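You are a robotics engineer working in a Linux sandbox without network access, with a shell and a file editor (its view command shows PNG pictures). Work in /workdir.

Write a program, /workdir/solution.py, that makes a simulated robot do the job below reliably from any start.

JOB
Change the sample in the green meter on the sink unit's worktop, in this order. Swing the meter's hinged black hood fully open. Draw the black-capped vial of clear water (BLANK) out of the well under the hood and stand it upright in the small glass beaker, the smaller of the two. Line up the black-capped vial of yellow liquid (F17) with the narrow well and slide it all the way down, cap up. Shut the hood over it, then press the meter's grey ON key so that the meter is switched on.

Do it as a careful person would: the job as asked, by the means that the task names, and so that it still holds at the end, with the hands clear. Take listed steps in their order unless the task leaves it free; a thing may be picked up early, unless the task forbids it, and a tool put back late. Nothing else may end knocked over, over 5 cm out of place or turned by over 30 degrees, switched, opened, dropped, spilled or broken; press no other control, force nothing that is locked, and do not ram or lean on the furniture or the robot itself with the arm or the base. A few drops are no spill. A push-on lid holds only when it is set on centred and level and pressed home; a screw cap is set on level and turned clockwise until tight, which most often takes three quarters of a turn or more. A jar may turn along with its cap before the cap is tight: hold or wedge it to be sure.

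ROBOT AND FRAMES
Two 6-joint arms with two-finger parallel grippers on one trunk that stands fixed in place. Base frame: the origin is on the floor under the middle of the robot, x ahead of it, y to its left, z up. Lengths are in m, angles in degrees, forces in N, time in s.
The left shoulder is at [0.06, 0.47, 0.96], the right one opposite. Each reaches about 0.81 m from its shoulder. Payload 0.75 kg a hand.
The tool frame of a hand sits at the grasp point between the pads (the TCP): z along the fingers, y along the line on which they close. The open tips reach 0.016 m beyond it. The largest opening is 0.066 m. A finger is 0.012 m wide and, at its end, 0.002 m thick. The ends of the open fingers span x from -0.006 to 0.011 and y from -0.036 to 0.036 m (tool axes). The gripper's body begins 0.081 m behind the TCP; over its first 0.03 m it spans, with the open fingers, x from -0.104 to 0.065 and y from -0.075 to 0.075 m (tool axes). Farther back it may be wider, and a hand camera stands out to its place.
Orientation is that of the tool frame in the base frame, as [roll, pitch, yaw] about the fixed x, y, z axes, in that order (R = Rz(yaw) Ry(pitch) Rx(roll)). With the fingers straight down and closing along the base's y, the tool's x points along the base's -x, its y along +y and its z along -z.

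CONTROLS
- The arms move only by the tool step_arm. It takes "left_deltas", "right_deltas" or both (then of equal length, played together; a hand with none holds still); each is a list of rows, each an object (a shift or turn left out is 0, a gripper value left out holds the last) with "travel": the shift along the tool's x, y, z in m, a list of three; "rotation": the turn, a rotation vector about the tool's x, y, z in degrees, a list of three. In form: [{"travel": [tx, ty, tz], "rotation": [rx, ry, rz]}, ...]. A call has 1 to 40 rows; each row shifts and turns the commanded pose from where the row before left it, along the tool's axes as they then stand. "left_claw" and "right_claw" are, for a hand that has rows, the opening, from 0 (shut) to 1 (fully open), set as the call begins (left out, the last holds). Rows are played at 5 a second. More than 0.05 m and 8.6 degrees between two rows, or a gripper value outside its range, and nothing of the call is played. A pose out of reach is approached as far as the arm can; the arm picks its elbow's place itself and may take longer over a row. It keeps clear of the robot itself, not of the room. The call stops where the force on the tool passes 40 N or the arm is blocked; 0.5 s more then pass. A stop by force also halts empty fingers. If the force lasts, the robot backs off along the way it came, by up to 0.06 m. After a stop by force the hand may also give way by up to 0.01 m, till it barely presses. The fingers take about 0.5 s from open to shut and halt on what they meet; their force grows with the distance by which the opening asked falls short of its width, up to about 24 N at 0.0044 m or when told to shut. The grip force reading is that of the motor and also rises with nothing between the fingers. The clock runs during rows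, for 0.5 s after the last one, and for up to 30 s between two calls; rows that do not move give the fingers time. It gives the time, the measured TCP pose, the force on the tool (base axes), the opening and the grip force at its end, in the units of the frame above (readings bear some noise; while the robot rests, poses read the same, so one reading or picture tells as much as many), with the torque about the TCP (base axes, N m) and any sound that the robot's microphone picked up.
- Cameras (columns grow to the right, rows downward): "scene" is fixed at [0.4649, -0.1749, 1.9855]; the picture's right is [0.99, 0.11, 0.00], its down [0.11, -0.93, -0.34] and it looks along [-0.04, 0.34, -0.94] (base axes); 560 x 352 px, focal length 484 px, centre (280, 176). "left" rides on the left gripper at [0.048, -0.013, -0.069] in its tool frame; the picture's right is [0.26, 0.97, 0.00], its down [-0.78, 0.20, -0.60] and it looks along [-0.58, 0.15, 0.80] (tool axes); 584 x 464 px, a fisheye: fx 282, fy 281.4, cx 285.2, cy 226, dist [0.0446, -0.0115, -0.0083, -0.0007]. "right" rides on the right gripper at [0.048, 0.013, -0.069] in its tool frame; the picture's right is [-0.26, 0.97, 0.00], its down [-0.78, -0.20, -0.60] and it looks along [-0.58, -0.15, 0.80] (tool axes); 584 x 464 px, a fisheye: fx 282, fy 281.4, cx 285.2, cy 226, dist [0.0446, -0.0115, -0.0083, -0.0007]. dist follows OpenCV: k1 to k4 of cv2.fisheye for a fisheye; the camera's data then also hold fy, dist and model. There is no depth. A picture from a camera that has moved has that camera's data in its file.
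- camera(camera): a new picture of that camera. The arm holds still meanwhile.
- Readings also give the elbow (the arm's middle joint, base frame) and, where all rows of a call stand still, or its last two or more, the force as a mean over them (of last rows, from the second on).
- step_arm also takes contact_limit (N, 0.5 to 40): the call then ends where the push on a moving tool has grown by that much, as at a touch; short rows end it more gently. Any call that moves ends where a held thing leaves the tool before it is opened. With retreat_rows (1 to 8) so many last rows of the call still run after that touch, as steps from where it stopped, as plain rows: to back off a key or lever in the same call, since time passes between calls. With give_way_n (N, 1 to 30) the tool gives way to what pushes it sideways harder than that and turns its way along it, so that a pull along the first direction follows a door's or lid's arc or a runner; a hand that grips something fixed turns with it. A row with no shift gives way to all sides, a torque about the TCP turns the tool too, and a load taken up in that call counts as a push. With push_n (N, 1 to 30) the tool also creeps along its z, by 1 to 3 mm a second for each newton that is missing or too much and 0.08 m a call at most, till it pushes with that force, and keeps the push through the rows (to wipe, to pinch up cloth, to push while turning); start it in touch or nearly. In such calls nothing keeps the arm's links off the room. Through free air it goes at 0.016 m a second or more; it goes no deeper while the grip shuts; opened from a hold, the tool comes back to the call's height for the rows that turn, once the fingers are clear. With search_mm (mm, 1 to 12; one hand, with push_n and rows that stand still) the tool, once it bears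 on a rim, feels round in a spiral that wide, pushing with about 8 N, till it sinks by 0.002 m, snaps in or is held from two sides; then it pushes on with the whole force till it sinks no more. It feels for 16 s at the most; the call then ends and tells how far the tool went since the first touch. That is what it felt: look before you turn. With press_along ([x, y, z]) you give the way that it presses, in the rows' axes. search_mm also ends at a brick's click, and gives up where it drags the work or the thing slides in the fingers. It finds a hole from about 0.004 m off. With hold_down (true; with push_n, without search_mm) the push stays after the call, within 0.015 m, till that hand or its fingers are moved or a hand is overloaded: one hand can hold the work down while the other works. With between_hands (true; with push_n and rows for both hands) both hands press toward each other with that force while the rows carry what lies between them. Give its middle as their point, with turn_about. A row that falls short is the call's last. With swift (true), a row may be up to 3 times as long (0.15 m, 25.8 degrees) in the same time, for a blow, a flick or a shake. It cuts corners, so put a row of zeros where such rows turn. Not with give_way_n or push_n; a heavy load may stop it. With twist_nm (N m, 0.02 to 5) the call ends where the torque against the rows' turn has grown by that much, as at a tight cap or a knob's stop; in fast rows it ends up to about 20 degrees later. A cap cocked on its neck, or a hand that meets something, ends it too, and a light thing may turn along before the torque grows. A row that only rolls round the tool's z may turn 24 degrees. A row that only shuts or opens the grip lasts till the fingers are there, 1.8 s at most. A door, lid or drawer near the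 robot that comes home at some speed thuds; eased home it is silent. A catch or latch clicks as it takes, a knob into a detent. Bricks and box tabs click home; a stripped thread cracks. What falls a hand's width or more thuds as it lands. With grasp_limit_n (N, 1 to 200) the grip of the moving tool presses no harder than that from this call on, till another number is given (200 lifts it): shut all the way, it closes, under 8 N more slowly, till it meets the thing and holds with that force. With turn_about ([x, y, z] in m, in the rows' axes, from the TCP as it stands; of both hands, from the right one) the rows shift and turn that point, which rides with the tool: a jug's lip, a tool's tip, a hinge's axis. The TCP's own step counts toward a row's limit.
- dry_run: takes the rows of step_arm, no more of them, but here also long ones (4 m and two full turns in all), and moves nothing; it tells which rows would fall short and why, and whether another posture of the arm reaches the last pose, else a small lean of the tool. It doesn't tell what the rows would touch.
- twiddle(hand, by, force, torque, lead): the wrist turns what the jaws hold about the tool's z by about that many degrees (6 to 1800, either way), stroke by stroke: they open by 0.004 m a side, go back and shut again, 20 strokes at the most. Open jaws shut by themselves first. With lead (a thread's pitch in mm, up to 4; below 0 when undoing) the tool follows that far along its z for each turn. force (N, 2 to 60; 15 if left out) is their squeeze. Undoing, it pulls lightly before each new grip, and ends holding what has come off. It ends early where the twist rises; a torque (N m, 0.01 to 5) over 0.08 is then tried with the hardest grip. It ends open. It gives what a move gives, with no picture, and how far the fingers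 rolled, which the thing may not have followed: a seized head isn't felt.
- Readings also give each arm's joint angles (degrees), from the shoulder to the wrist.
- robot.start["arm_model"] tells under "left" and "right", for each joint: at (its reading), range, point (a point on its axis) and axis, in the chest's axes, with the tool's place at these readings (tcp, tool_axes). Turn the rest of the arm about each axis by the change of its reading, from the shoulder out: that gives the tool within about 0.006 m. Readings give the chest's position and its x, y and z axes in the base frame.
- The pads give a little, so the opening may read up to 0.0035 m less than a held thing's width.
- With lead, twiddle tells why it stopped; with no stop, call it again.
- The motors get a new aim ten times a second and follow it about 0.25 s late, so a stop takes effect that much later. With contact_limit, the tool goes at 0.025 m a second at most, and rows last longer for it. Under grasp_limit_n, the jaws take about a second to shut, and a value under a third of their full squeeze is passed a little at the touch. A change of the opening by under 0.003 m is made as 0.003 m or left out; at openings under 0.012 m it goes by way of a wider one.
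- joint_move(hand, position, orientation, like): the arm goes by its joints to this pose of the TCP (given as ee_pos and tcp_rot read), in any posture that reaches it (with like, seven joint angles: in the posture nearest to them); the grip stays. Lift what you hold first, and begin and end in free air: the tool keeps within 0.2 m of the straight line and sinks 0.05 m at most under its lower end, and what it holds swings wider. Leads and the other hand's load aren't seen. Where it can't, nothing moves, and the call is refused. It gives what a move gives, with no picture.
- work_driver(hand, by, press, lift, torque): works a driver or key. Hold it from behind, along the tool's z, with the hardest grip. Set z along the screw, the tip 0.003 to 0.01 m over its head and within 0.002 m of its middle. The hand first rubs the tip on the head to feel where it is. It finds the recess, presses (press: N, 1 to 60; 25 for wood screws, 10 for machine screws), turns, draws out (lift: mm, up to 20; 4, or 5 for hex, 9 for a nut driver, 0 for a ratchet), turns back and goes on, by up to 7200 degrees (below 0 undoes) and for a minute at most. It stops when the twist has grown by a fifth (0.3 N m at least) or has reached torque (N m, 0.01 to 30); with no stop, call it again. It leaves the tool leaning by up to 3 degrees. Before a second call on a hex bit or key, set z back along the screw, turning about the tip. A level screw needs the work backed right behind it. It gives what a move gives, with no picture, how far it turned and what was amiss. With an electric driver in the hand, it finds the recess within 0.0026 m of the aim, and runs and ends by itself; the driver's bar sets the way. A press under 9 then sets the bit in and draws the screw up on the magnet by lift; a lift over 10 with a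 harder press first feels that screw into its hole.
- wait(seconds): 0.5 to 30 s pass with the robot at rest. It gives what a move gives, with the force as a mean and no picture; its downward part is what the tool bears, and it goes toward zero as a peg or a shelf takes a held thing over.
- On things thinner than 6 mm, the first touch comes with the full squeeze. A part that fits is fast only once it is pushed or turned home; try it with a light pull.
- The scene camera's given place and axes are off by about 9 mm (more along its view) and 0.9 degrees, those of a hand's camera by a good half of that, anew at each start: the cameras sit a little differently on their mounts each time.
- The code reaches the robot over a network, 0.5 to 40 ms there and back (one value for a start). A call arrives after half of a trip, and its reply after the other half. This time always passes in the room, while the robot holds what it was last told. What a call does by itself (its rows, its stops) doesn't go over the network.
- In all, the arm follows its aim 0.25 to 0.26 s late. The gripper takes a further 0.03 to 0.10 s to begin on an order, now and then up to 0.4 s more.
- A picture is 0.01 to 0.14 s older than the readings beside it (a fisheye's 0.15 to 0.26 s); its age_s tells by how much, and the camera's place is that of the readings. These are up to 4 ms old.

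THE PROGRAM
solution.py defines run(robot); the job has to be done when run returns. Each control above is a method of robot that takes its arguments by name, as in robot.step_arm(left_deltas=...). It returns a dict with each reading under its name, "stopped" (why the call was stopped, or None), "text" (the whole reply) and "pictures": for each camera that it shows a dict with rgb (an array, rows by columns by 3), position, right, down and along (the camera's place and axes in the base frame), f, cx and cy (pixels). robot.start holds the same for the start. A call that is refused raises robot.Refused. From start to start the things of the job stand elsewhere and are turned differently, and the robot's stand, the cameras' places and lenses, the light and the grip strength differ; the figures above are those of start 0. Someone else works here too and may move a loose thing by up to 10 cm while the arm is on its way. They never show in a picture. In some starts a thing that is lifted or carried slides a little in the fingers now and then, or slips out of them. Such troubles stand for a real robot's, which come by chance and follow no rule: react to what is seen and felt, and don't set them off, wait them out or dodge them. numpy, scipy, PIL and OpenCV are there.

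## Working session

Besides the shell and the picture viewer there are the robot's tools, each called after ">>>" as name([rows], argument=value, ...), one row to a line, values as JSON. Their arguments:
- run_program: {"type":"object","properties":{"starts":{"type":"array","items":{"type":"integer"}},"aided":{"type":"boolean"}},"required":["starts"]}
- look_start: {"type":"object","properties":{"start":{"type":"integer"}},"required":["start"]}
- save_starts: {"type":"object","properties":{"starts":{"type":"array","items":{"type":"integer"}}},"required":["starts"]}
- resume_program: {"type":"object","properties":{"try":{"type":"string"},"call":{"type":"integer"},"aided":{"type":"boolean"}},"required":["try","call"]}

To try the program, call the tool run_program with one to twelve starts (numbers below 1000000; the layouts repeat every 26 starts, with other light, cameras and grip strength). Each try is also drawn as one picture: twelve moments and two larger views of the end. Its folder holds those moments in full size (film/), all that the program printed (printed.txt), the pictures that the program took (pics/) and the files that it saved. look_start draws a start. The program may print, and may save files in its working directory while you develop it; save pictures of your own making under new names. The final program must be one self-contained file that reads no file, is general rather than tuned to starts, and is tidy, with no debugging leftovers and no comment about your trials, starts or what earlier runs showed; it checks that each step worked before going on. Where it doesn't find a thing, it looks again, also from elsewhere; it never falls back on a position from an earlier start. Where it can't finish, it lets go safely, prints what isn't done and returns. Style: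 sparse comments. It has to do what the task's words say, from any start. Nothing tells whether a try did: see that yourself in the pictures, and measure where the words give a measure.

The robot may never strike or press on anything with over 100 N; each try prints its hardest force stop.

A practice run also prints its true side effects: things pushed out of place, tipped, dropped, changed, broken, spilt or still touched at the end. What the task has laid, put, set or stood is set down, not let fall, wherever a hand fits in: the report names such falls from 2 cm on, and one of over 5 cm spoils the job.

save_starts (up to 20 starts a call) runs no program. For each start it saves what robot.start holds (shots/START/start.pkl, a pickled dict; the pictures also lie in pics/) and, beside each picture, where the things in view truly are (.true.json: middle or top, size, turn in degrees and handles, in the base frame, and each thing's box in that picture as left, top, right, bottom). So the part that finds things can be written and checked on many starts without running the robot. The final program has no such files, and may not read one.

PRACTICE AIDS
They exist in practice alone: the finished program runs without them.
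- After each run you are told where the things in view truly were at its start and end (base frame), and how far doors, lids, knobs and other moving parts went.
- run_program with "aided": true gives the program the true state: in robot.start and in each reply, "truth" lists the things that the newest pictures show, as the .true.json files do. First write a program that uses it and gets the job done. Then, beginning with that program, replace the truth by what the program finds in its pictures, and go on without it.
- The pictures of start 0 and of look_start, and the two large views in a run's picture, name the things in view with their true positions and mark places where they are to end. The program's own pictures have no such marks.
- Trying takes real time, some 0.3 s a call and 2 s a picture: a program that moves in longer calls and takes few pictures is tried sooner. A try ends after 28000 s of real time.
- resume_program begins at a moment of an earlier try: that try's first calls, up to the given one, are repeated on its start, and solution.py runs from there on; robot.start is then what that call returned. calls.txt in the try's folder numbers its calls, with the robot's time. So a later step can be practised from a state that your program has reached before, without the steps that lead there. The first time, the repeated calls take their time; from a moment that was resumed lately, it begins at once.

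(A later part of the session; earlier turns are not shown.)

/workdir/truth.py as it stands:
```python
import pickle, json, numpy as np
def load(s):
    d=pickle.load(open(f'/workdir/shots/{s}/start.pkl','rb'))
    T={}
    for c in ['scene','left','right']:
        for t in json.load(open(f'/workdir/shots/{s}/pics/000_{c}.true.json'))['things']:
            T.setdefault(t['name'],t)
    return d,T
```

```bash
cd /workdir && cat src/e_bench.py
```

```text
# ---------------------------------------------------------------- what stands where

WORK_ZONE = [(0.22, 0.72), (-0.5, 0.5)]
STANDS = ('worktop', 'well', 'beaker')
STANDING = (0.008, 0.008, 0.002, 0, 0, 0)
HANGING = (0.001, 0.0005, 0.004, 0.015, 0.04, 0)


    """Something is not as the plan needs it."""


class Thing:
    """Its place is one of: worktop, well, beaker, hand, lost."""

    def __init__(self, name, parts, place):
        self.name, self.parts, self.place = name, parts, place
        self.pose = self.origin = self.in_hand = self.seated = self.tilt = None

    @property
    def foot(self):
        return self.pose[:3, 3]


class Bench:
    """Keeps track of the things, and moves the hands about between them."""

    def __init__(self, robot):
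        self.robot = robot
        self.belief = Belief()
        self.arms = [Arm(robot, name, self.belief) for name in ARMS]
        self.active = None
        self.beaker = Thing('the small beaker', [RIM], 'lost')
        self.blank = Thing('the BLANK vial', [CAP], 'well')
        self.sample = Thing('the F17 vial', [CAP, LIQUID], 'lost')
        self.vials = [self.blank, self.sample]
        self.clutter = None
        self.decoys = []

    def at(self, point):
        return apply(self.belief.meter, point)

    @property
    def floor(self):
        return self.belief.x[2]

    def vial_in(self, place):
        return next((vial for vial in self.vials if vial.place == place), None)

    def pose_of(self, thing):
        if thing.place == 'well':
            return frame(self.at(WELL))
        return shifted(self.beaker.pose, BEAKER_FLOOR * UP) if thing.place == 'beaker' else thing.pose

    # ------------------------------------------------------------ keeping clear

    def clearance(self, points, skip=()):
        gaps = [points[:, 2].min() - self.floor + 0.01]
        if self.belief.placed:
            gaps.append(box_distance(points, self.belief.meter, CASE.solid))
            gaps += [box_distance(points, self.belief.meter @ hood_frame(self.belief.hood), part.solid) for part in HOOD]
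        if self.beaker not in skip and self.beaker.pose is not None:
            gaps.append(tube_distance(points, self.beaker.pose, RIM_RADIUS + 0.003, BEAKER_FLOOR + CAP_HIGH))
        for vial in self.vials:
            if vial not in skip and vial.place in ('well', 'worktop'):
                gaps.append(tube_distance(points, self.pose_of(vial), CAP_RADIUS, CAP_HIGH))
        return min(gaps)

    def load(self, arm):
        """Points all over the hand and what it holds."""
        vial = self.vial_in('hand') if arm is self.active else None
        return np.vstack([arm.cloud(arm.opening)] + ([apply(vial.in_hand, VIAL)] if vial else []))

    def way(self, arm, goal, speed):
        """The shortest of a few ways to a pose that keeps clear of the things."""
        cloud, start = self.load(arm), arm.pose
        wanted = min(0.02, *[0.8 * self.clearance(apply(T, cloud)) for T in (start, goal)])
        middle = nudge(start, gap(goal, start) / 2)
        inward = unit((arm.shoulder - middle[:3, 3]) * [1, 1, 0])
        detours = [[shifted(T, up * UP + back * inward) for T in stops]
                   for up, back in ((0.02, 0), (0.03, 0.02), (0, 0.05), (0.05, 0.06), (0.09, 0.05), (0.1, 0.12))
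                   for stops in ([middle], [start, goal])]
        best, most = None, -np.inf
        for detour in [[]] + detours:
            if most < wanted and all(np.isfinite(arm.strain(T)) for T in detour):
                path = [T for a, b in zip([start] + detour, detour + [goal]) for T in arm.line(b, speed, a)]
                room = min(self.clearance(apply(T, cloud)) for T in path)
                if room > most:
                    best, most = path, room
        return best

    def travel(self, arm, goal, speed=0.15):
        for _ in range(3):
            stopped = arm.follow(self.way(arm, goal, speed))
            self.check_grip()
            if not stopped:
                return
            speed /= 2
        raise Again

    def check_grip(self):
        vial = self.vial_in('hand')
        if vial:
            vial.pose = self.active.pose @ vial.in_hand
            if self.active.opening < 0.015:
                vial.place = 'lost'
                raise Again

    def park(self, arm):
        goal = hand_pose(arm.shoulder + [0.3, 0, 0.19], 0, 45)
        if not arm.synced and arm.pose[2, 3] > self.floor + 0.2 and not self.vial_in('hand'):
            with contextlib.suppress(self.robot.Refused):
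                arm.swing(goal)
        if np.abs(gap(goal, arm.pose)).max() > 0.08:
            self.travel(arm, goal, 0.2)

    def use(self, arm):
        """Clears the other arm away and makes sure that this one knows its camera and the meter."""
        if arm is not self.active:
            for other in self.arms:
                self.park(other)
            self.active = arm
        if not arm.calibrated:
            self.calibrate(arm)
        if self.belief.placed and not arm.oriented:
            self.view_meter(arm, -0.03, 0.17)
            self.view_meter(arm, 0.02, 0.12)
            arm.oriented = True

    def calibrate(self, arm):
        rest, best = arm.pose, 0
        for by in ([0, 0, 0], [0, -0.25, 0], [0, 0, 0.4], [0, 0.3, -0.4], [0, -0.25, -0.6]):
            arm.go(nudge(rest, np.r_[0, 0, 0, by]))
            mount, fit = fit_mount(arm.look(), arm.given_mount, arm.opening)
            if fit.share > best and fit.count > 70:
                arm.mount, best = mount, fit.share
            if best > 0.95:
                break
        if best < 0.85:
            raise Trouble('the %s camera does not show the fingers' % arm.name)
        arm.calibrated = True

    # ------------------------------------------------------------ taking pictures

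    def scene(self):
        pic = Picture(self.robot.camera(camera='scene')['pictures']['scene'])
        pic.pose = nudge(pic.given, self.belief.errors('scene')[0])
        for arm in self.arms:
            for solid in arm.solids():
                pic.hide(solid, np.eye(4), 1)
        return pic

    def look(self, arm):
        """A picture from the hand; a held vial is measured in it and then masked out."""
        pic, vial = arm.look(), self.vial_in('hand')
        if vial:
            self.check_grip()
            self.measure_held(pic, arm, vial)
            pic.hide(VIAL, vial.pose)
        return pic

    def measure_held(self, pic, arm, vial):
        """Starts from the last sure measurement, so that doubtful ones do not add up."""
        seated, best = arm.pose @ vial.seated, None
        for swing, slide in itertools.product((0, 0.12, -0.12), (0, -0.004, 0.004, -0.008)):
            guess = about_cap(seated, [0, 0, slide, 0, swing, 0])
            pose, fit = fit_thing(pic, vial.parts, guess, HANGING, (9, 5, 3, 2))
            if best is None or fit.count > 1.15 * best[1].count + 3:
                best = pose, fit
            if best[1].share > 0.7:
                break
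        pose, fit = best
        if fit.share > 0.4 and fit.count >= 12:
            vial.pose, vial.in_hand = pose, inverse(arm.pose) @ pose
            if fit.hits[0] > 0.85 * fit.sought[0] or np.linalg.norm(gap(pose, seated)[:3]) > 0.002:
                vial.seated = vial.in_hand

    def vantage(self, arm, pose, target):
        """A pose near the given one from which a held vial does not hide the target."""
        if not self.vial_in('hand'):
            return pose
        pic, cloud, best, most = self.look(arm), self.load(arm), pose, 0
        ahead = unit(pose[:3, 2] * [1, 1, 0])
        room = min(0.015, 0.8 * self.clearance(apply(pose, cloud)))
        for back, side in itertools.product((0, 0.02, 0.04), np.arange(-0.1, 0.11, 0.02)):
            T = shifted(pose, side * np.cross(UP, ahead) - back * ahead)
            pic.pose = T @ arm.mount
            merit = pic.shows(target + ring(RIM_RADIUS)).mean() - 4 * np.hypot(back, side)
            if merit > most and np.isfinite(arm.strain(T)) and self.clearance(apply(T, cloud)) > room:
                best, most = T, merit
        return best

    def view(self, arm, target, height, swivel=0):
        """A picture from about `height` over the target."""
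        heading = arm.heading(target) + swivel
        ahead = turn(np.radians(heading) * UP)[:, 0]
        cloud, best, least = self.load(arm), None, np.inf
        for back, rise, tilt in itertools.product(np.arange(0, 0.36, 0.04), (0, 0.03, 0.06), (15, 25, 35, 45)):
            goal = hand_pose(target + (height + rise) * UP - back * ahead, heading, tilt)
            sight = apply(inverse(goal @ arm.mount), target)
            cost = ((np.arctan2(sight[1], sight[2]) + 0.4) / 0.12) ** 2 + 12 * back + 20 * rise + abs(tilt - 22) / 20
            if cost < least and self.clearance(apply(goal, cloud)) > 0.025:
                cost += 2 * arm.strain(goal)
                if cost < least:
                    best, least = goal, cost
        if best is None:
            raise Again
        self.travel(arm, self.vantage(arm, best, target))
        return self.look(arm)

    # ------------------------------------------------------------ the meter

    def track(self, pic, arm=None, hood_spread=0.01):
        """Refines the belief from the meter's outline in a picture; tells whether it was there."""
        belief = self.belief
        if arm:
            T, mount = arm.pose, arm.mount
            H = belief.jacobian(arm.name, T[:3, 3], arm.forward(arm.q + belief.errors(arm.name)[0])[1])
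        else:
            T, mount = pic.pose, np.eye(4)
            H = belief.jacobian('scene', T[:3, 3])
        spread = np.diag(np.r_[np.zeros(6), hood_spread ** 2])
        spread[:6, :6] = H @ belief.spread @ H.T

        def place(x):
            return meter_frames(inverse(nudge(T, x) @ mount) @ belief.meter, belief.hood + x[6])
        fit = Fit(pic, BODY + HOOD, place, spread, (9, 5, 3, 2))
        if fit.share < 0.6 and np.sqrt(np.trace(spread[:3, :3])) > 0.004:
            points, normals = meter_outline(pic, place(np.zeros(7))[0], belief.hood)
            swings = Rotation.from_rotvec(box(*[np.arange(-0.22, 0.22, 0.01)] * 2, [0])).as_matrix()
            swing = swings[np.argmax(contrast(pic, pic.project(points @ swings), normals, 3))]
            start = np.r_[gap(pic.pose @ frame(axes=swing) @ inverse(mount), T), 0]
            fit = Fit(pic, BODY + HOOD, place, spread, (14, 9, 5, 3, 2, 2), start)
        surprise = fit.x[:6] @ np.linalg.solve(spread[:6, :6] + np.diag(AIM_NOISE ** 2), fit.x[:6])
        if fit.count < 35 or fit.share < 0.45 or surprise > 60:
            return False
        told = fit.told[:6, :6] - np.outer(fit.told[:6, 6], fit.told[6, :6]) / (fit.told[6, 6] + hood_spread ** -2)
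        belief.update(H, fit.x[:6], told)
        belief.hood += fit.x[6] * (hood_spread > 0.02)
        pic.pose = arm.pose @ mount if arm else nudge(pic.given, belief.errors('scene')[0])
        return True

    def see_meter(self, pic, arm=None, hood_spread=0.01):
        """Tracks the meter where it was, near there, or wherever the picture shows it."""
        belief = self.belief
        before = belief.x.copy(), belief.spread.copy()
        if belief.placed:
            for _ in range(2):
                if self.track(pic, arm, hood_spread):
                    return True
                belief.loosen(0.015, 0.08)
        meter = spot_meter(pic, self.floor, belief.hood)
        if meter is not None:
            belief.replace_meter(meter)
            if self.track(pic, arm, hood_spread):
                belief.placed = True
                return True
        belief.x, belief.spread = before
        return False

    def view_meter(self, arm, x=0.02, height=0.13, hood=False):
        """Looks at the meter from above; with `hood`, measures how far that is open."""
        for side, rise in ((0, 0), (0.04, 0.05), (-0.04, 0.05), (0, 0.1)):
            pic = self.view(arm, self.at([x, side, METER_TOP]), height + rise)
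            if hood:
                self.belief.hood = spot_hood(pic, self.belief.meter)
            if not self.see_meter(pic, arm, 0.05 if hood else 0.01):
                self.see_meter(self.scene())
            elif not hood or abs(spot_hood(pic, self.belief.meter) - self.belief.hood) < 0.15:
                return pic
        raise Trouble('the meter is not to be seen')

    def display_lit(self, pic):
        pixels = pic.pixels(self.at(box(np.linspace(-0.048, -0.028, 12), np.linspace(-0.03, 0.03, 30), [0.053])))
        case = pic.pixels(self.at(box((-0.064, -0.061), np.linspace(-0.03, 0.03, 9), [METER_TOP])))
        return np.percentile(sample(pic.grey, pixels), 90) > np.median(sample(pic.grey, case))

    def in_well(self, pic, vial):
        """Whether the vial's glass shows over the well, light against the black disc."""
        pose = frame(self.at(WELL))
        glass = pic.pixels(apply(pose, box((-0.004, 0.004), (-0.004, 0.004), np.arange(0.028, 0.056, 0.003))))
        free = sample(np.maximum(pic.hidden, pic.mask(CAP.solid, pose)), glass) == 0
        disc = np.median(sample(pic.grey, pic.pixels(self.at(ring(0.034, METER_TOP, WELL[0])))))
        if free.sum() < 4 or np.median(sample(pic.grey, glass[free])) < 1.6 * disc + 6:
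            return False
        tint = np.max(sample(pic.yellow, glass[free]) / (sample(pic.grey, glass[free]) + 20))
        return (tint > 0.12) == (vial is self.sample)

    # ------------------------------------------------------------ vials and beaker

    def confirm(self, pic, thing, pose):
        """Fits a standing thing near a likely pose, and takes note of it if it is there."""
        parts = thing.parts if pic.from_hand else thing.parts[:1]
        pose, fit = fit_thing(pic, parts, pose, STANDING, (9, 5, 3, 2) if pic.from_hand else (4, 2, 2))
        count, share = (14, 0.4) if pic.from_hand else (7, 0.3 if thing is self.beaker else 0.5)
        if fit.count < count or max(fit.share, fit.hits[0] / max(fit.sought[0], count)) < share:
            return False
        thing.pose, thing.place = pose, 'worktop'
        return True

    def see(self, pic, thing, zone):
        """Searches a zone for a thing that stands on the worktop; a vial may also have landed on the meter."""
        spot, levels = spot_rims, [0]
        taken = [] if pic.from_hand else list(self.decoys)
        if thing is not self.beaker:
            spot, levels = spot_caps, [0, METER_TOP] if pic.from_hand else [0]
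            taken += [self.pose_of(vial)[:3, 3] for vial in self.vials if vial is not thing and vial.place in STANDS]
        for level in levels:
            for pose in spot(pic, zone, self.floor + level):
                on_meter = box_distance(apply(pose, [0.003 * UP]), self.belief.meter, CASE.solid) < 0.008
                if (on_meter == (level > 0) and all(np.linalg.norm((foot - pose[:3, 3])[:2]) > 0.022 for foot in taken)
                        and (thing is self.beaker or is_yellow(pic, pose) in (None, thing is self.sample))
                        and self.confirm(pic, thing, pose)):
                    return True
        return False

    def refresh(self):
        """Checks with the scene camera whether things have been moved, and where the worktop is bare."""
        pic = self.scene()
        self.see_meter(pic)
        for thing in (self.beaker, self.sample, self.blank):
            old = thing.pose
            if thing.place == 'worktop' and pic.shows(apply(old, RIM.solid)).all():
                if self.see(pic, thing, zone_about(old[:3, 3], 0.012)):
                    thing.pose = old
                else:
                    self.see(pic, thing, zone_about(old[:3, 3], 0.13))
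        steps = np.hypot(*np.gradient(np.log(cv2.GaussianBlur(pic.grey, (0, 0), 0.8) + 20)))
        layer = PlanView(pic, WORK_ZONE).layer(self.floor, steps)
        self.clutter = np.where(np.isnan(layer), True if self.clutter is None else self.clutter, layer > 0.04)
        return pic

    def sweep(self):
        """Pictures from both hands that together cover the work zone."""
        for arm in self.arms:
            side = np.sign(arm.shoulder[1])
            self.use(arm)
            for x, y in ((0.45, 0.25), (0.42, 0.05), (0.55, 0.12), (0.5, -0.08)):
                with contextlib.suppress(Again):
                    yield self.view(arm, np.array([x, side * y, self.floor + 0.05]), 0.19), arm

    def survey(self):
        for arm in self.arms:
            self.park(arm)
        pic = self.refresh()
        if not self.belief.placed:
            if not any(self.see_meter(*shot) for shot in self.sweep()):
                raise Trouble('the meter is not to be found')
            pic = self.refresh()
        for thing in (self.sample, self.beaker):
            if not self.see(pic, thing, WORK_ZONE):
                self.search(thing)

    def search(self, thing):
        for arm in self.arms:
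            self.park(arm)
        if not (self.see(self.refresh(), thing, WORK_ZONE)
                or any(self.see(pic, thing, WORK_ZONE) for pic, _ in self.sweep())):
            raise Trouble('%s is not to be found' % thing.name)

    def locate(self, arm, thing):
        """Looks for a standing thing near where it was, from one side after another."""
        last = thing.foot
        left = turn(np.radians(arm.heading(last)) * UP)[:, 1]
        for side, height in ((0, 0.12), (0.06, 0.17), (-0.06, 0.17)):
            pic = self.view(arm, last + RIM_HEIGHT * UP + side * left, height)
            self.track(pic, arm)
            if self.see(pic, thing, zone_about(last, 0.03)) or self.see(pic, thing, zone_about(last, 0.14)):
                return pic
        thing.place = 'lost'
        self.decoys.append(last)
        raise Again

    def free_spots(self):
        """Bare places on the worktop, within the span of the things that stand on it."""
        known = np.vstack([self.at(CASE.solid)] + [thing.foot for thing in self.vials + [self.beaker]
                                                   if thing.place == 'worktop'])
        low, high = known.min(0) + [0.05, -0.04, 0], known.max(0)
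        room = cv2.distanceTransform(1 - self.clutter.astype(np.uint8), cv2.DIST_L2, 3) * PlanView.CELL
        for spot in box(np.arange(low[0], high[0], 0.025), np.arange(low[1], high[1], 0.025), [self.floor]):
            cell = np.round((spot[:2] - np.min(WORK_ZONE, 1)) / PlanView.CELL).astype(int) + PlanView.BORDER
            if (room[tuple(np.clip(cell, 0, np.array(room.shape) - 1))] > 0.03
                    and self.clearance(spot + [0.03 * UP]) > 0.039):
                yield spot
```

```bash
cd /workdir && cat src/f_job.py src/z_dev.py; cat t11.py
```

```text
# ---------------------------------------------------------------- the job

HOLD = 0.069
CARRY = 0.085
RELAY_COST = 4
PINCH = np.array([0.004, 0.0, 0.0135])
TILTS = (30, 35, 25, 40, 45, 50, 55, 60)
SWIVELS = (0, -12, 12, -25, 25, -40, 40, -60, 60)
MOUTHS = {'well': METER_TOP - WELL[2], 'beaker': RIM_HEIGHT - BEAKER_FLOOR, 'worktop': 0.0}
RELEASE = {'well': 0.038, 'beaker': 0.03, 'worktop': 0.038}


def withdrawn(pose, by):
    return shifted(pose, -by * pose[:3, 2])


def first_of(options):
    return min(options, key=lambda option: option[0], default=(np.inf, None, None))


class Job(Bench):
    wedged = 0

    # ------------------------------------------------------------ planning

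    def foot(self, goal):
        """Where a vial's foot comes to stand in the well, in the beaker or on a spot."""
        place, spot = goal
        return self.at(WELL) if place == 'well' else self.beaker.foot + BEAKER_FLOOR * UP if place == 'beaker' else spot

    def stance(self, arm, tilt, foot, vial):
        """The cost and the best heading of a hand that holds a vial standing at `foot`."""
        skip = [vial] + [self.beaker] * int(np.linalg.norm(foot - self.beaker.foot) < RIM_RADIUS)
        cloud, best = arm.cloud(0.042), (np.inf, None)
        for swivel in SWIVELS:
            heading = arm.heading(foot) + swivel
            low = hand_pose(foot + HOLD * UP, heading, tilt, GRIP)
            cost = (swivel / 40) ** 2 + (max(abs(heading) - 50, 0) / 20) ** 2
            if cost < best[0]:
                cost += max(arm.strain(shifted(low, (self.floor + CARRY - foot[2]) * UP)), arm.strain(low))
            if cost < best[0]:
                room = min(self.clearance(apply(T, cloud), skip) for T in (low, withdrawn(low, 0.05)))
                best = first_of([best, (cost + (np.inf if room < 0.005 else (max(0.02 - room, 0) / 0.008) ** 2), heading)])
        return best

    def plan(self, vial, place):
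        """The arm, tilt and goal of a vial's next move: its place, or a free spot where the grip is changed."""
        grips = {(arm, tilt): (max(tilt - 30, 0) / 12) ** 2 + 0.1 * (tilt < 30) + 0.5 * (arm is not self.active)
                 for arm in self.arms for tilt in TILTS}

        def costs(foot, keys):
            return {grip: self.stance(*grip, foot, vial)[0] for grip in keys}
        if vial.place == 'hand':
            take = {(self.active, vial.tilt): 0}
            grips.update(take)
        else:
            take = {grip: cost + grips[grip] for grip, cost in costs(self.pose_of(vial)[:3, 3], grips).items()}
        leave = costs(self.foot((place, None)), grips)
        best = first_of((take[grip] + leave[grip], grip, (place, None)) for grip in take)
        if best[0] > RELAY_COST:
            firsts = sorted(take, key=take.get)[:4]
            seconds = sorted(grips, key=lambda grip: grips[grip] + leave[grip])[:3]
            for spot in self.free_spots():
                here = costs(spot, {*firsts, *seconds})
                onward = RELAY_COST + min(grips[grip] + leave[grip] + here[grip] for grip in seconds)
                best = first_of([best] + [(take[grip] + here[grip] + onward, grip, ('worktop', spot)) for grip in firsts])
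        if not np.isfinite(best[0]):
            raise Trouble('%s cannot be brought to the %s' % (vial.name, place))
        return *best[1], best[2]

    # ------------------------------------------------------------ vials

    def pick(self, arm, tilt, vial):
        heading = self.stance(arm, tilt, self.pose_of(vial)[:3, 3], vial)[1]
        if heading is None:
            raise Again

        def grasp():
            return hand_pose(self.pose_of(vial)[:3, 3] + HOLD * UP, heading, tilt, GRIP)

        def check():
            pic = arm.look()
            if not (self.track(pic, arm) if vial.place == 'well' else self.confirm(pic, vial, vial.pose)):
                self.travel(arm, withdrawn(grasp(), 0.06))
                raise Again
        arm.grip(0.042)
        self.travel(arm, withdrawn(grasp(), 0.05))
        check()
        arm.go(withdrawn(grasp(), 0.022), 0.06)
        check()
        arm.go(grasp(), 0.04, 0.0012)
        if vial.place != 'well':
            check()
        if not 0.021 < arm.grip(0, 20) < 0.029:
            arm.grip(0.042)
            arm.go(withdrawn(grasp(), 0.05), 0.06)
            raise Again
        vial.in_hand = inverse(arm.pose) @ frame(self.pose_of(vial)[:3, 3], turn(np.radians(heading) * UP))
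        vial.in_hand[1, 3] = 0
        rise = self.floor + CARRY - self.pose_of(vial)[2, 3]
        vial.origin = vial.place, self.pose_of(vial)[:3, 3]
        vial.place, vial.seated, vial.tilt = 'hand', vial.in_hand, tilt
        arm.follow(arm.line(shifted(arm.pose, rise * UP), 0.05), free=False)
        self.look(arm)

    def put(self, arm, vial, goal):
        place = goal[0]
        heading = self.stance(arm, vial.tilt, self.foot(goal), vial)[1]
        if heading is None:
            raise Again
        axes, mouth = turn(np.radians(heading) * UP), MOUTHS[place]

        def over(height):
            return frame(self.foot(goal) + axes @ [0.003 * (place == 'beaker'), 0, height], axes) @ inverse(vial.in_hand)

        def check():
            pic = self.look(arm)
            if place == 'well' and not self.track(pic, arm):
                self.view_meter(arm)
                raise Again
            if (place == 'beaker' and pic.shows(apply(self.beaker.pose, RIM.solid)).mean() > 0.35
                    and not self.confirm(pic, self.beaker, self.beaker.pose)):
                self.locate(arm, self.beaker)
                raise Again

        def lower(height, speed, within):
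            """Straight down; tells whether the vial's foot has got that far."""
            for more in (0, 0.004):
                arm.follow(arm.line(shifted(entry, (over(height - more)[2, 3] - entry[2, 3]) * UP), speed), free=False)
                self.look(arm)
                if vial.foot[2] - self.foot(goal)[2] - height < within:
                    return True
            return False
        if place == 'beaker':
            self.travel(arm, self.vantage(arm, over(mouth + 0.015), self.beaker.foot + RIM_HEIGHT * UP), 0.1)
            check()
        self.travel(arm, over(mouth + 0.015 if mouth else CARRY), 0.1)
        for height in (0.006, 0.004):
            check()
            arm.go(over(mouth + height), 0.04, 0.0008 if place == 'well' else 0.002)
        check()
        entry, bottom = over(mouth), -0.001
        if place == 'beaker':
            # Fingertips that open deep in the beaker wedge themselves in it.
            tips = edge_points(fingers(RELEASE[place]), 0.002)
            while bottom < 0.009 and tube_distance(apply(over(bottom), tips), self.beaker.pose, 0.03, RIM_HEIGHT, 0.02) == 0:
                bottom += 0.001
            bottom += self.wedged * 0.003
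        entered = not mouth or lower(mouth - 0.006, 0.02, 0.0035) and lower(bottom + 0.006, 0.04, 0.007)
        if not (entered and lower(bottom, 0.02, 0.004) and self.let_go(arm, vial, RELEASE[place])):
            arm.follow(arm.line(over(mouth + 0.012), 0.04), free=False)
            raise Again
        arm.go(withdrawn(arm.pose, 0.025), 0.06)
        self.whereabouts(arm.look(), vial)

    def let_go(self, arm, vial, width):
        """Opens the fingers and rises; if the vial comes along, goes back and holds it again."""
        low = arm.pose
        arm.grip(width)
        arm.go(withdrawn(shifted(low, 0.016 * UP), 0.002), 0.04)
        if fit_thing(arm.look(), [CAP], arm.pose @ vial.in_hand, (0.002,) * 3 + (0.04, 0.04, 0), (8, 4, 2))[1].share < 0.5:
            vial.place = 'lost'
            return True
        arm.follow(arm.line(low, 0.02), free=False)
        arm.grip(0, 20)
        self.wedged += 1
        return False

    def whereabouts(self, pic, vial):
        """Tells whether the picture shows where a vial that has left the hand stands."""
        near_well = np.linalg.norm((vial.foot - self.at(WELL))[:2]) < 0.03
        if near_well and self.vial_in('well') is None and self.in_well(pic, vial):
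            vial.place = 'well'
            return True
        if self.confirm(pic, vial, vial.pose) or self.see(pic, vial, zone_about(vial.foot, 0.15)):
            self.in_beaker(pic, vial)
            return True
        return False

    def in_beaker(self, pic, vial):
        """Takes note of it if the picture shows the beaker's rim round a standing vial."""
        if self.see(pic, self.beaker, zone_about(vial.foot, 0.014)):
            vial.place = 'beaker'
        return vial.place == 'beaker'

    def recover(self, vial):
        arm = self.active
        self.robot.wait(seconds=2)
        arm.go(shifted(arm.pose, 0.03 * UP))
        arm.grip(0.066)
        last = np.r_[vial.foot[:2], self.floor + 0.04]
        for swivel, height in ((0, 0.14), (30, 0.18), (-30, 0.18)):
            pic = self.view(arm, last, height, swivel)
            self.track(pic, arm)
            if self.whereabouts(pic, vial):
                return
        self.search(vial)

    def bring(self, vial, place):
        for _ in range(24):
            if vial.place == place:
                return
            with contextlib.suppress(Again):
                if vial.place == 'lost':
                    self.recover(vial)
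                    continue
                if self.beaker.place == 'lost':
                    self.search(self.beaker)
                self.refresh()
                arm, tilt, goal = self.plan(vial, place)
                if vial.place == 'hand':
                    self.put(arm, vial, goal)
                    continue
                self.use(arm)
                if goal[0] == 'beaker':
                    self.locate(arm, self.beaker)
                if vial.place == 'well':
                    self.view_meter(arm)
                elif self.in_beaker(self.locate(arm, vial), vial) and place == 'beaker':
                    return
                taker, tilt, _ = self.plan(vial, place)
                if taker is arm:
                    self.pick(arm, tilt, vial)
        raise Trouble('%s does not get into the %s' % (vial.name, place))

    # ------------------------------------------------------------ hood and key

    def hood_plan(self):
        best = (np.inf, None, None)
        for arm, swivel, shut, wide in itertools.product(self.arms, (0, -8, 8, -16, 16), (50, 40), range(45, 75, 5)):
            cost = (swivel / 8) ** 2 + (50 - shut) / 20 + ((wide - 48) / 14) ** 2 + 0.5 * (arm is not self.active)
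            for angle in (HOOD_OPEN, 0, HOOD_OPEN / 2):
                if cost < best[0]:
                    cost += arm.strain(self.tab_pose(angle, swivel, shut, wide)) / 2
            best = first_of([best, (cost, arm, (swivel, shut, wide))])
        if best[1] is None:
            raise Trouble('the hood is out of reach')
        return best[1:]

    def tab_pose(self, angle, swivel, shut, wide):
        tilt = shut + (wide - shut) * angle / HOOD_OPEN
        return hand_pose(self.at(apply(hood_frame(angle), TAB)), np.degrees(self.belief.x[3]) + swivel, tilt, PINCH)

    def lead_hood(self, arm, end, grasp):
        """Pinches the hood's tab from its sides and leads it round the hinge."""
        start = self.belief.hood
        away = self.belief.meter[:3, :3] @ unit(np.array([-1, 0, 0.7 + 0.4 * start]))
        arm.grip(0.05)
        for distance, speed in ((0.04, 0.15), (0.012, 0.05)):
            self.travel(arm, shifted(self.tab_pose(start, *grasp), distance * away), speed)
            if not self.track(arm.look(), arm):
                raise Again
        arm.go(self.tab_pose(start, *grasp), 0.04, 0.001)
        if arm.grip(0, 6, 3) > 0.03:
            path = [self.tab_pose(angle, *grasp) for angle in np.linspace(start, end, 4 + int(16 * abs(end - start)))]
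            arm.follow(path[1:-2])
            arm.follow(arm.line(path[-1], 0.006), free=False)
            self.belief.hood = np.clip(end, 0, HOOD_OPEN)
        arm.grip(0.05)
        arm.go(withdrawn(shifted(arm.pose, 0.015 * UP), 0.003), 0.05)
        arm.go(withdrawn(arm.pose, 0.02))
        self.belief.loosen(0.003, 0.02)

    def swing_hood(self, goal):
        for attempt in range(7):
            with contextlib.suppress(Again):
                self.use(self.hood_plan()[0])
                self.view_meter(self.active, hood=True)
                if abs(self.belief.hood - goal) < np.radians((2 if goal else 1.2) + 0.4 * attempt):
                    return
                arm, grasp = self.hood_plan()
                if arm is self.active:
                    self.lead_hood(arm, goal + np.radians(2.5 if goal else -3.5) * (1 + 0.2 * attempt), grasp)
        raise Trouble('the hood does not follow')

    def press_key(self, arm, tilt, depth):
        def over_key(height):
            return hand_pose(self.at(ON_KEY) + height * UP, arm.heading(self.at(ON_KEY)), tilt, TIP)
        arm.grip(0, 8)
        for height, speed in ((0.04, 0.15), (0.015, 0.06)):
            self.travel(arm, over_key(height), speed)
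            if not self.track(arm.look(), arm):
                raise Again
        arm.go(over_key(0.007), 0.05, 0.0015)
        arm.follow(arm.line(over_key(-depth), 0.02), free=False)
        arm.follow(arm.line(over_key(0.03), 0.08), free=False)

    def switch_on(self):
        for attempt in range(6):
            key = self.at(ON_KEY) + 0.04 * UP
            cost, arm, tilt = first_of(
                (arm.strain(hand_pose(key, arm.heading(key), tilt, TIP)) + tilt / 20 + (arm is not self.active), arm, tilt)
                for arm in self.arms for tilt in (10, 20, 30, 40, 50))
            if not np.isfinite(cost):
                raise Trouble('the ON key is out of reach')
            with contextlib.suppress(Again):
                self.use(arm)
                if self.display_lit(self.view_meter(arm, -0.03, 0.12)):
                    return
                self.press_key(arm, tilt, 0.004 + 0.0007 * attempt)
        raise Trouble('the display stays dark')

    def finish(self):
        """Sets down what is still held and takes the hands away."""
        vial, arm = self.vial_in('hand'), self.active
        if vial:
            spots = sorted(self.free_spots(), key=lambda spot: self.stance(arm, vial.tilt, spot, vial)[0])
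            for goal in [vial.origin] + [('worktop', spot) for spot in spots[:3]]:
                if vial.place == 'hand':
                    with contextlib.suppress(Trouble, Again, self.robot.Refused):
                        self.put(arm, vial, goal)
        for arm in self.arms:
            with contextlib.suppress(Again, self.robot.Refused):
                self.park(arm)


def run(robot):
    job = Job(robot)
    steps = [('find the things', job.survey),
             ('open the hood', lambda: job.swing_hood(HOOD_OPEN)),
             ('stand the BLANK vial in the beaker', lambda: job.bring(job.blank, 'beaker')),
             ('slide the F17 vial into the well', lambda: job.bring(job.sample, 'well')),
             ('shut the hood', lambda: job.swing_hood(0.0)),
             ('switch the meter on', job.switch_on)]
    for k, (_, step) in enumerate(steps):
        try:
            step()
        except (Trouble, Again, robot.Refused) as trouble:
            print('Stopped: %s. Not done: %s.' % (trouble, ', '.join(name for name, _ in steps[k:])))
            break
    job.finish()


# ---- development hooks
import pickle as _pk, functools as _ft, traceback as _tb, time as _time
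np.set_printoptions(precision=2, suppress=True, linewidth=200)
_U = np.array([1000] * 3 + [57.3] * 3)
_N = open('notes.txt', 'w'); _LOG = []; _S = dict(job=None, depth=0, T={}, call=0)
def note(*a): print('  ' * _S['depth'] + ' '.join(map(str, a)), file=_N, flush=True)
def _fmt(x):
    if isinstance(x, (Arm, Thing)): return x.name
    if isinstance(x, Picture): return 'pic%s' % getattr(x, 'n', '?')
    if isinstance(x, np.ndarray): return str(np.round((x[:3, 3] if x.shape == (4, 4) else x) * 1000, 1))
    if isinstance(x, float): return '%.4g' % x
    if isinstance(x, (tuple, list)): return '(' + ', '.join(map(_fmt, x)) + ')'
    return str(x)
def _trace(cls, name, after=None, quiet=False):
    f = getattr(cls, name, None)
    if f is None: return
    @_ft.wraps(f)
    def g(self, *a, **k):
        if not quiet: note('>', name, _fmt(a), k or '', '#%d' % _S['call'])
        _S['depth'] += 1
        try: r = f(self, *a, **k)
        except Exception as e:
            note('!!', name, repr(e)); raise
        finally: _S['depth'] -= 1
        if after: after(self, a, r)
        return r
    setattr(cls, name, g)
def _slim(l):
    p = l.pop('pic', None)
    if p is not None: l.update(pose=p.pose, given=p.given, focal=p.focal, centre=p.centre, dist=p.dist, hidden=np.packbits(p.hidden > 0))
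def _keep(pic, arm):
    for l in _LOG[:-1]: _slim(l)
    j = _S['job']; pic.n = len(_LOG); h = j.vial_in('hand')
    _LOG.append(dict(pic=pic, call=_S['call'], arm=arm and arm.name, tool=arm and arm.pose, mount=arm and arm.mount, opening=arm and arm.opening, q=arm and arm.q, meter=j.belief.meter, hood=j.belief.hood,
                     held=h and h.name, in_hand=h and h.in_hand.copy(), beaker=j.beaker.pose, truth=_S.get('last'), dots=[]))
    note('pic', pic.n, arm and arm.name)
_F0 = Fit.__init__
def _finit(self, pic, *a, **k):
    _F0(self, pic, *a, **k)
    if hasattr(pic, 'n'): _LOG[pic.n]['dots'].append(np.vstack([f[1] for f in self.found]))
    note('fit', _fmt(pic), self.hits, self.sought, '%.2f' % self.share, *(['sur %.0f' % (self.x[:6] @ np.linalg.solve(a[2][:6, :6] + np.diag(AIM_NOISE ** 2), self.x[:6]))] if len(self.x) == 7 else []), 'x', self.x * 1000, 'err', self.error * 1000)
Fit.__init__ = _finit
def _tracked(j, a, r):
    B = j.belief; arm = a[1] if len(a) > 1 else None
    if hasattr(a[0], 'n') and r: _LOG[a[0].n].update(meter=B.meter, hood=B.hood, tool=arm and arm.pose, tracked=True)
    note('track', r, 'meter', B.x[:4] * [1000, 1000, 1000, 57.3], 'hood %.1f' % np.degrees(B.hood), *(('dq', np.degrees(B.errors(arm.name)[0]), 'rest', B.errors(arm.name)[1] * _U) if arm else ()))
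_trace(Arm, 'look', lambda s, a, r: _keep(r, s), True); _trace(Job, 'scene', lambda s, a, r: _keep(r, None), True)
_trace(Arm, 'follow', lambda s, a, r: note('mv', s.name[0], len(a[0]), _fmt(a[0][-1]), 'miss', gap(s.pose, a[0][-1]) * _U, 'F', _S['r'][s.name + '_contact_force'], 'op', s.opening, r or ''), True)
_trace(Arm, 'grip', lambda s, a, r: note('grip', a, r, _S['r'][s.name + '_grip_force']), True)
_trace(Job, 'track', _tracked, True)
def _where(x):
    if x.place == 'hand': return 'in_hand %s %.1f' % (np.round(apply(inverse(x.in_hand), GRIP) * 1000, 1), np.degrees(np.arctan2(-x.in_hand[0, 2], -x.in_hand[2, 2])))
    return '%s %s' % (x.place, _fmt(x.pose))
for _n in ('see', 'confirm', 'plan', 'hood_plan', 'see_meter', 'display_lit', 'in_well', 'whereabouts', 'see_lying', 'lying_plan'):
    _trace(Job, _n, lambda s, a, r, n=_n: note(n, '->', _fmt(r), *[x.name[4:] + ' ' + _where(x) for x in a if isinstance(x, Thing)]), True)
_trace(Job, 'look', lambda s, a, r: s.vial_in('hand') and note(_where(s.vial_in('hand'))), True)
for _n in ('survey', 'calibrate', 'view_meter', 'locate', 'swing_hood', 'lead_hood', 'switch_on', 'press_key', 'pick', 'put', 'bring', 'recover', 'search', 'pick_lying', 'finish', 'refresh', 'lay'):
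    _trace(Job, _n)
_LEARN = []
_L0 = Arm.learn
def _learn(s, way):
    _LEARN.append((s.name, s.q.copy(), s.command.copy(), way.copy(), s.forward(s.q)[1][2].copy(), s.lag(s.q, way), bool(_S['job'].vial_in('hand')))); _L0(s, way)
Arm.learn = _learn
_J0 = Job.__init__
def _jinit(self, robot): _S['job'] = self; _J0(self, robot)
Job.__init__ = _jinit
class _Spy:
    def __init__(s, r): s.r = r; s.start = r.start; s.Refused = r.Refused; s.rec = []
    def __getattr__(s, n):
        def f(**k):
            r = getattr(s.r, n)(**k); _S['call'] += 1
            s.rec.append((n, k, {a: b for a, b in r.items() if a != 'pictures'}))
            if 'left_ee_pos' in r: _S['r'] = r
            extra = [l for l in r['text'].split('\n') if l and not l.startswith(('t:', 'left', 'right', 'chest'))]
            if n != 'camera' and extra: note('TEXT', extra)
            if n == 'camera':
                _S['last'] = r.get('truth')
                if r.get('truth'): note('true', [(t['name'].split()[-1], t.get('centre'), t.get('now', t.get('tilt'))) for t in r['truth'] if t['name'] in ('meter hood', 'small beaker', 'sample vial', 'turbidity meter')])
            return r
        return f
_run = run
def run(robot):
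    spy = _Spy(robot); t0 = _time.process_time()
    try: _run(spy)
    finally:
        note('cpu', _time.process_time() - t0)
        for l in _LOG: _slim(l)
        import resource; note('rss', resource.getrusage(resource.RUSAGE_SELF).ru_maxrss // 1024)
        _pk.dump(_LEARN, open('learn.pkl', 'wb')); _pk.dump(_LOG, open('log.pkl', 'wb')); _pk.dump(spy.rec, open('rec.pkl', 'wb'))
from lib import *
from truth import load
class R:
    def camera(s,camera): return {'pictures':s.start['pictures']}
for s in (map(int,sys.argv[1:]) if sys.argv[1:] else range(40)):
    d,T=load(s); r=R(); r.start=d; j=Job(r); t0=time.time()
    for a in j.arms: a.solids=lambda: []
    pic=j.refresh(); ok=[j.belief.placed,j.see(pic,j.sample,WORK_ZONE),j.see(pic,j.beaker,WORK_ZONE)]
    if not all(ok): print(s,ok); continue
    m=np.array(T['meter power key']['centre'][:2])+[0.0825,-0.02]
    e=j.belief.x[:2]-m
    eb=j.beaker.foot[:2]-e-T['small beaker']['centre'][:2]; es=j.sample.foot[:2]-e-m-[0.033,-0.15]
    print(s,'err',eb*1000,es*1000,end=' ')
    if s>25: print(); continue
    j.belief.x[:4]=*m,0.91,0; j.beaker.pose=frame(np.r_[T['small beaker']['centre'][:2],0.91]); j.sample.pose=frame([*(m+[0.033,-0.15]),0.91]); t1=time.time()
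    a,g=j.hood_plan(); j.active=a; j.belief.hood=HOOD_OPEN
    for v,place in ((j.blank,'beaker'),(j.sample,'well')):
        for _ in range(3):
            try: arm,tilt,goal=j.plan(v,place)
            except Trouble as e: print(e,end=' '); break
            print(arm.name,tilt,goal[0],'' if goal[1] is None else goal[1][:2],end='| ')
            v.place,v.pose=goal[0],frame(j.foot(goal)); j.active=arm
            if v.place==place: break
    print('t %.1f %.1f'%(t1-t0,time.time()-t1))
```

```bash
cd /workdir && time python t11.py 2>&1 | tail -50
```

```text
0 err [-0.1  -1.69] [-0.03 -0.43] left 30 beaker | left 40 well | t 1.0 0.9
1 err [ 0.45 -1.03] [-0.67 -0.17] left 30 beaker | left 30 well | t 0.8 0.8
2 err [ 0.43 -1.  ] [-0.73 -0.98] left 40 beaker | right 35 worktop [ 0.46 -0.02]| left 45 well | t 1.2 2.1
3 err [1.   1.02] [-0.37 -0.09] left 45 beaker | right 35 worktop [ 0.41 -0.  ]| left 35 well | t 0.9 3.2
4 err [-0.56 -1.01] [-0.41 -0.63] left 30 beaker | left 35 well | t 1.0 1.0
5 err [ 0.55 -0.51] [ 0.68 -1.23] left 45 beaker | right 30 worktop [ 0.42 -0.04]| left 40 well | t 0.9 2.5
6 err [-1.32  2.2 ] [-1.55 -0.18] left 45 worktop [ 0.46 -0.02]| right 35 beaker | right 45 worktop [0.46 0.  ]| left 40 well | t 0.9 9.4
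7 err [-2.66  1.51] [-0.95 -0.36] left 45 beaker | right 30 worktop [ 0.39 -0.05]| left 40 well | t 1.1 3.3
8 err [ 1.28 -1.82] [ 0.47 -0.44] left 35 beaker | left 40 well | t 1.1 0.7
9 err [-1.09 -1.29] [ 0.75 -1.17] left 45 beaker | left 40 well | t 1.1 1.7
10 err [ 1.57 -0.99] [ 0.37 -1.25] left 35 beaker | left 45 well | t 1.1 0.8
11 err [1.64 1.18] [1.29 0.37] left 35 worktop [0.41 0.  ]| right 35 beaker | left 50 well | t 0.9 5.7
12 err [ 3.09 -0.11] [2.29 0.23] right 35 beaker | right 30 well | t 1.2 0.9
13 err [ 0.31 -0.72] [0.2  0.08] left 30 beaker | left 25 well | t 0.8 1.2
14 err [-0.2  -2.16] [-0.91 -0.35] left 30 beaker | left 30 well | t 1.1 1.0
15 err [ 4.76 -4.13] [ 1.65 -1.84] left 35 worktop [ 0.41 -0.01]| right 35 beaker | left 35 well | t 1.1 3.7
16 err [ 0.59 -3.11] [ 0.48 -2.45] left 30 worktop [0.41 0.04]| right 50 beaker | left 45 well | t 1.0 4.9
17 err [-1.97 -1.84] [ 0.04 -2.51] left 35 beaker | left 40 well | t 0.9 0.7
18 err [-1.52 -1.23] [ 0.37 -1.59] left 30 beaker | left 35 well | t 1.0 0.9
19 err [-0.16 -0.49] [-0.65 -0.68] left 35 beaker | left 30 well | t 0.9 0.9
20 err [ 2.92 -2.59] [ 2.27 -0.13] left 40 beaker | left 35 well | t 1.0 0.9
21 err [-0.89  0.31] [-0.77 -1.14] left 35 worktop [ 0.41 -0.01]| right 35 beaker | right 40 worktop [ 0.41 -0.01]| left 35 well | t 1.0 3.7
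22 err [ 0.66 -1.62] [0.24 0.86] left 35 beaker | left 45 well | t 1.0 0.8
23 err [ 2.42 -2.89] [ 0.51 -1.09] left 30 worktop [ 0.33 -0.01]| right 30 beaker | left 35 well | t 1.0 4.6
24 err [ 1.18 -2.08] [ 0.91 -0.27] left 30 beaker | left 35 well | t 1.1 0.9
25 err [ 0.56 -0.74] [-0.85 -1.32] left 35 beaker | left 30 well | t 1.0 0.8
26 err [ 0.19 -1.09] [ 0.42 -1.92] 
27 err [ 2.27 -1.54] [0.05 0.06] 
28 err [1.03 0.01] [0.29 0.41] 
29 err [-1.92  0.63] [-1.59 -0.76] 
30 err [ 0.03 -1.28] [ 1.57 -1.53] 
31 err [-1.3   0.96] [-0.64 -0.06] 
32 err [-5.34  1.74] [-2.51 -0.15] 
33 err [-1.14  0.18] [-0.33 -0.61] 
34 err [-0.65 -2.06] [-1.35 -1.87] 
35 err [-1.47  0.24] [-0.29 -0.55] 
36 err [-3.13  3.94] [-4.55 -1.46] 
37 err [ 0.33 -1.07] [-0.66 -1.81] 
38 err [ 3.67 -0.56] [1.34 0.63] 
39 err [-3.15  0.05] [-2.95 -0.47] 
real	1m40.934s
user	1m46.371s
sys	0m3.755s
```

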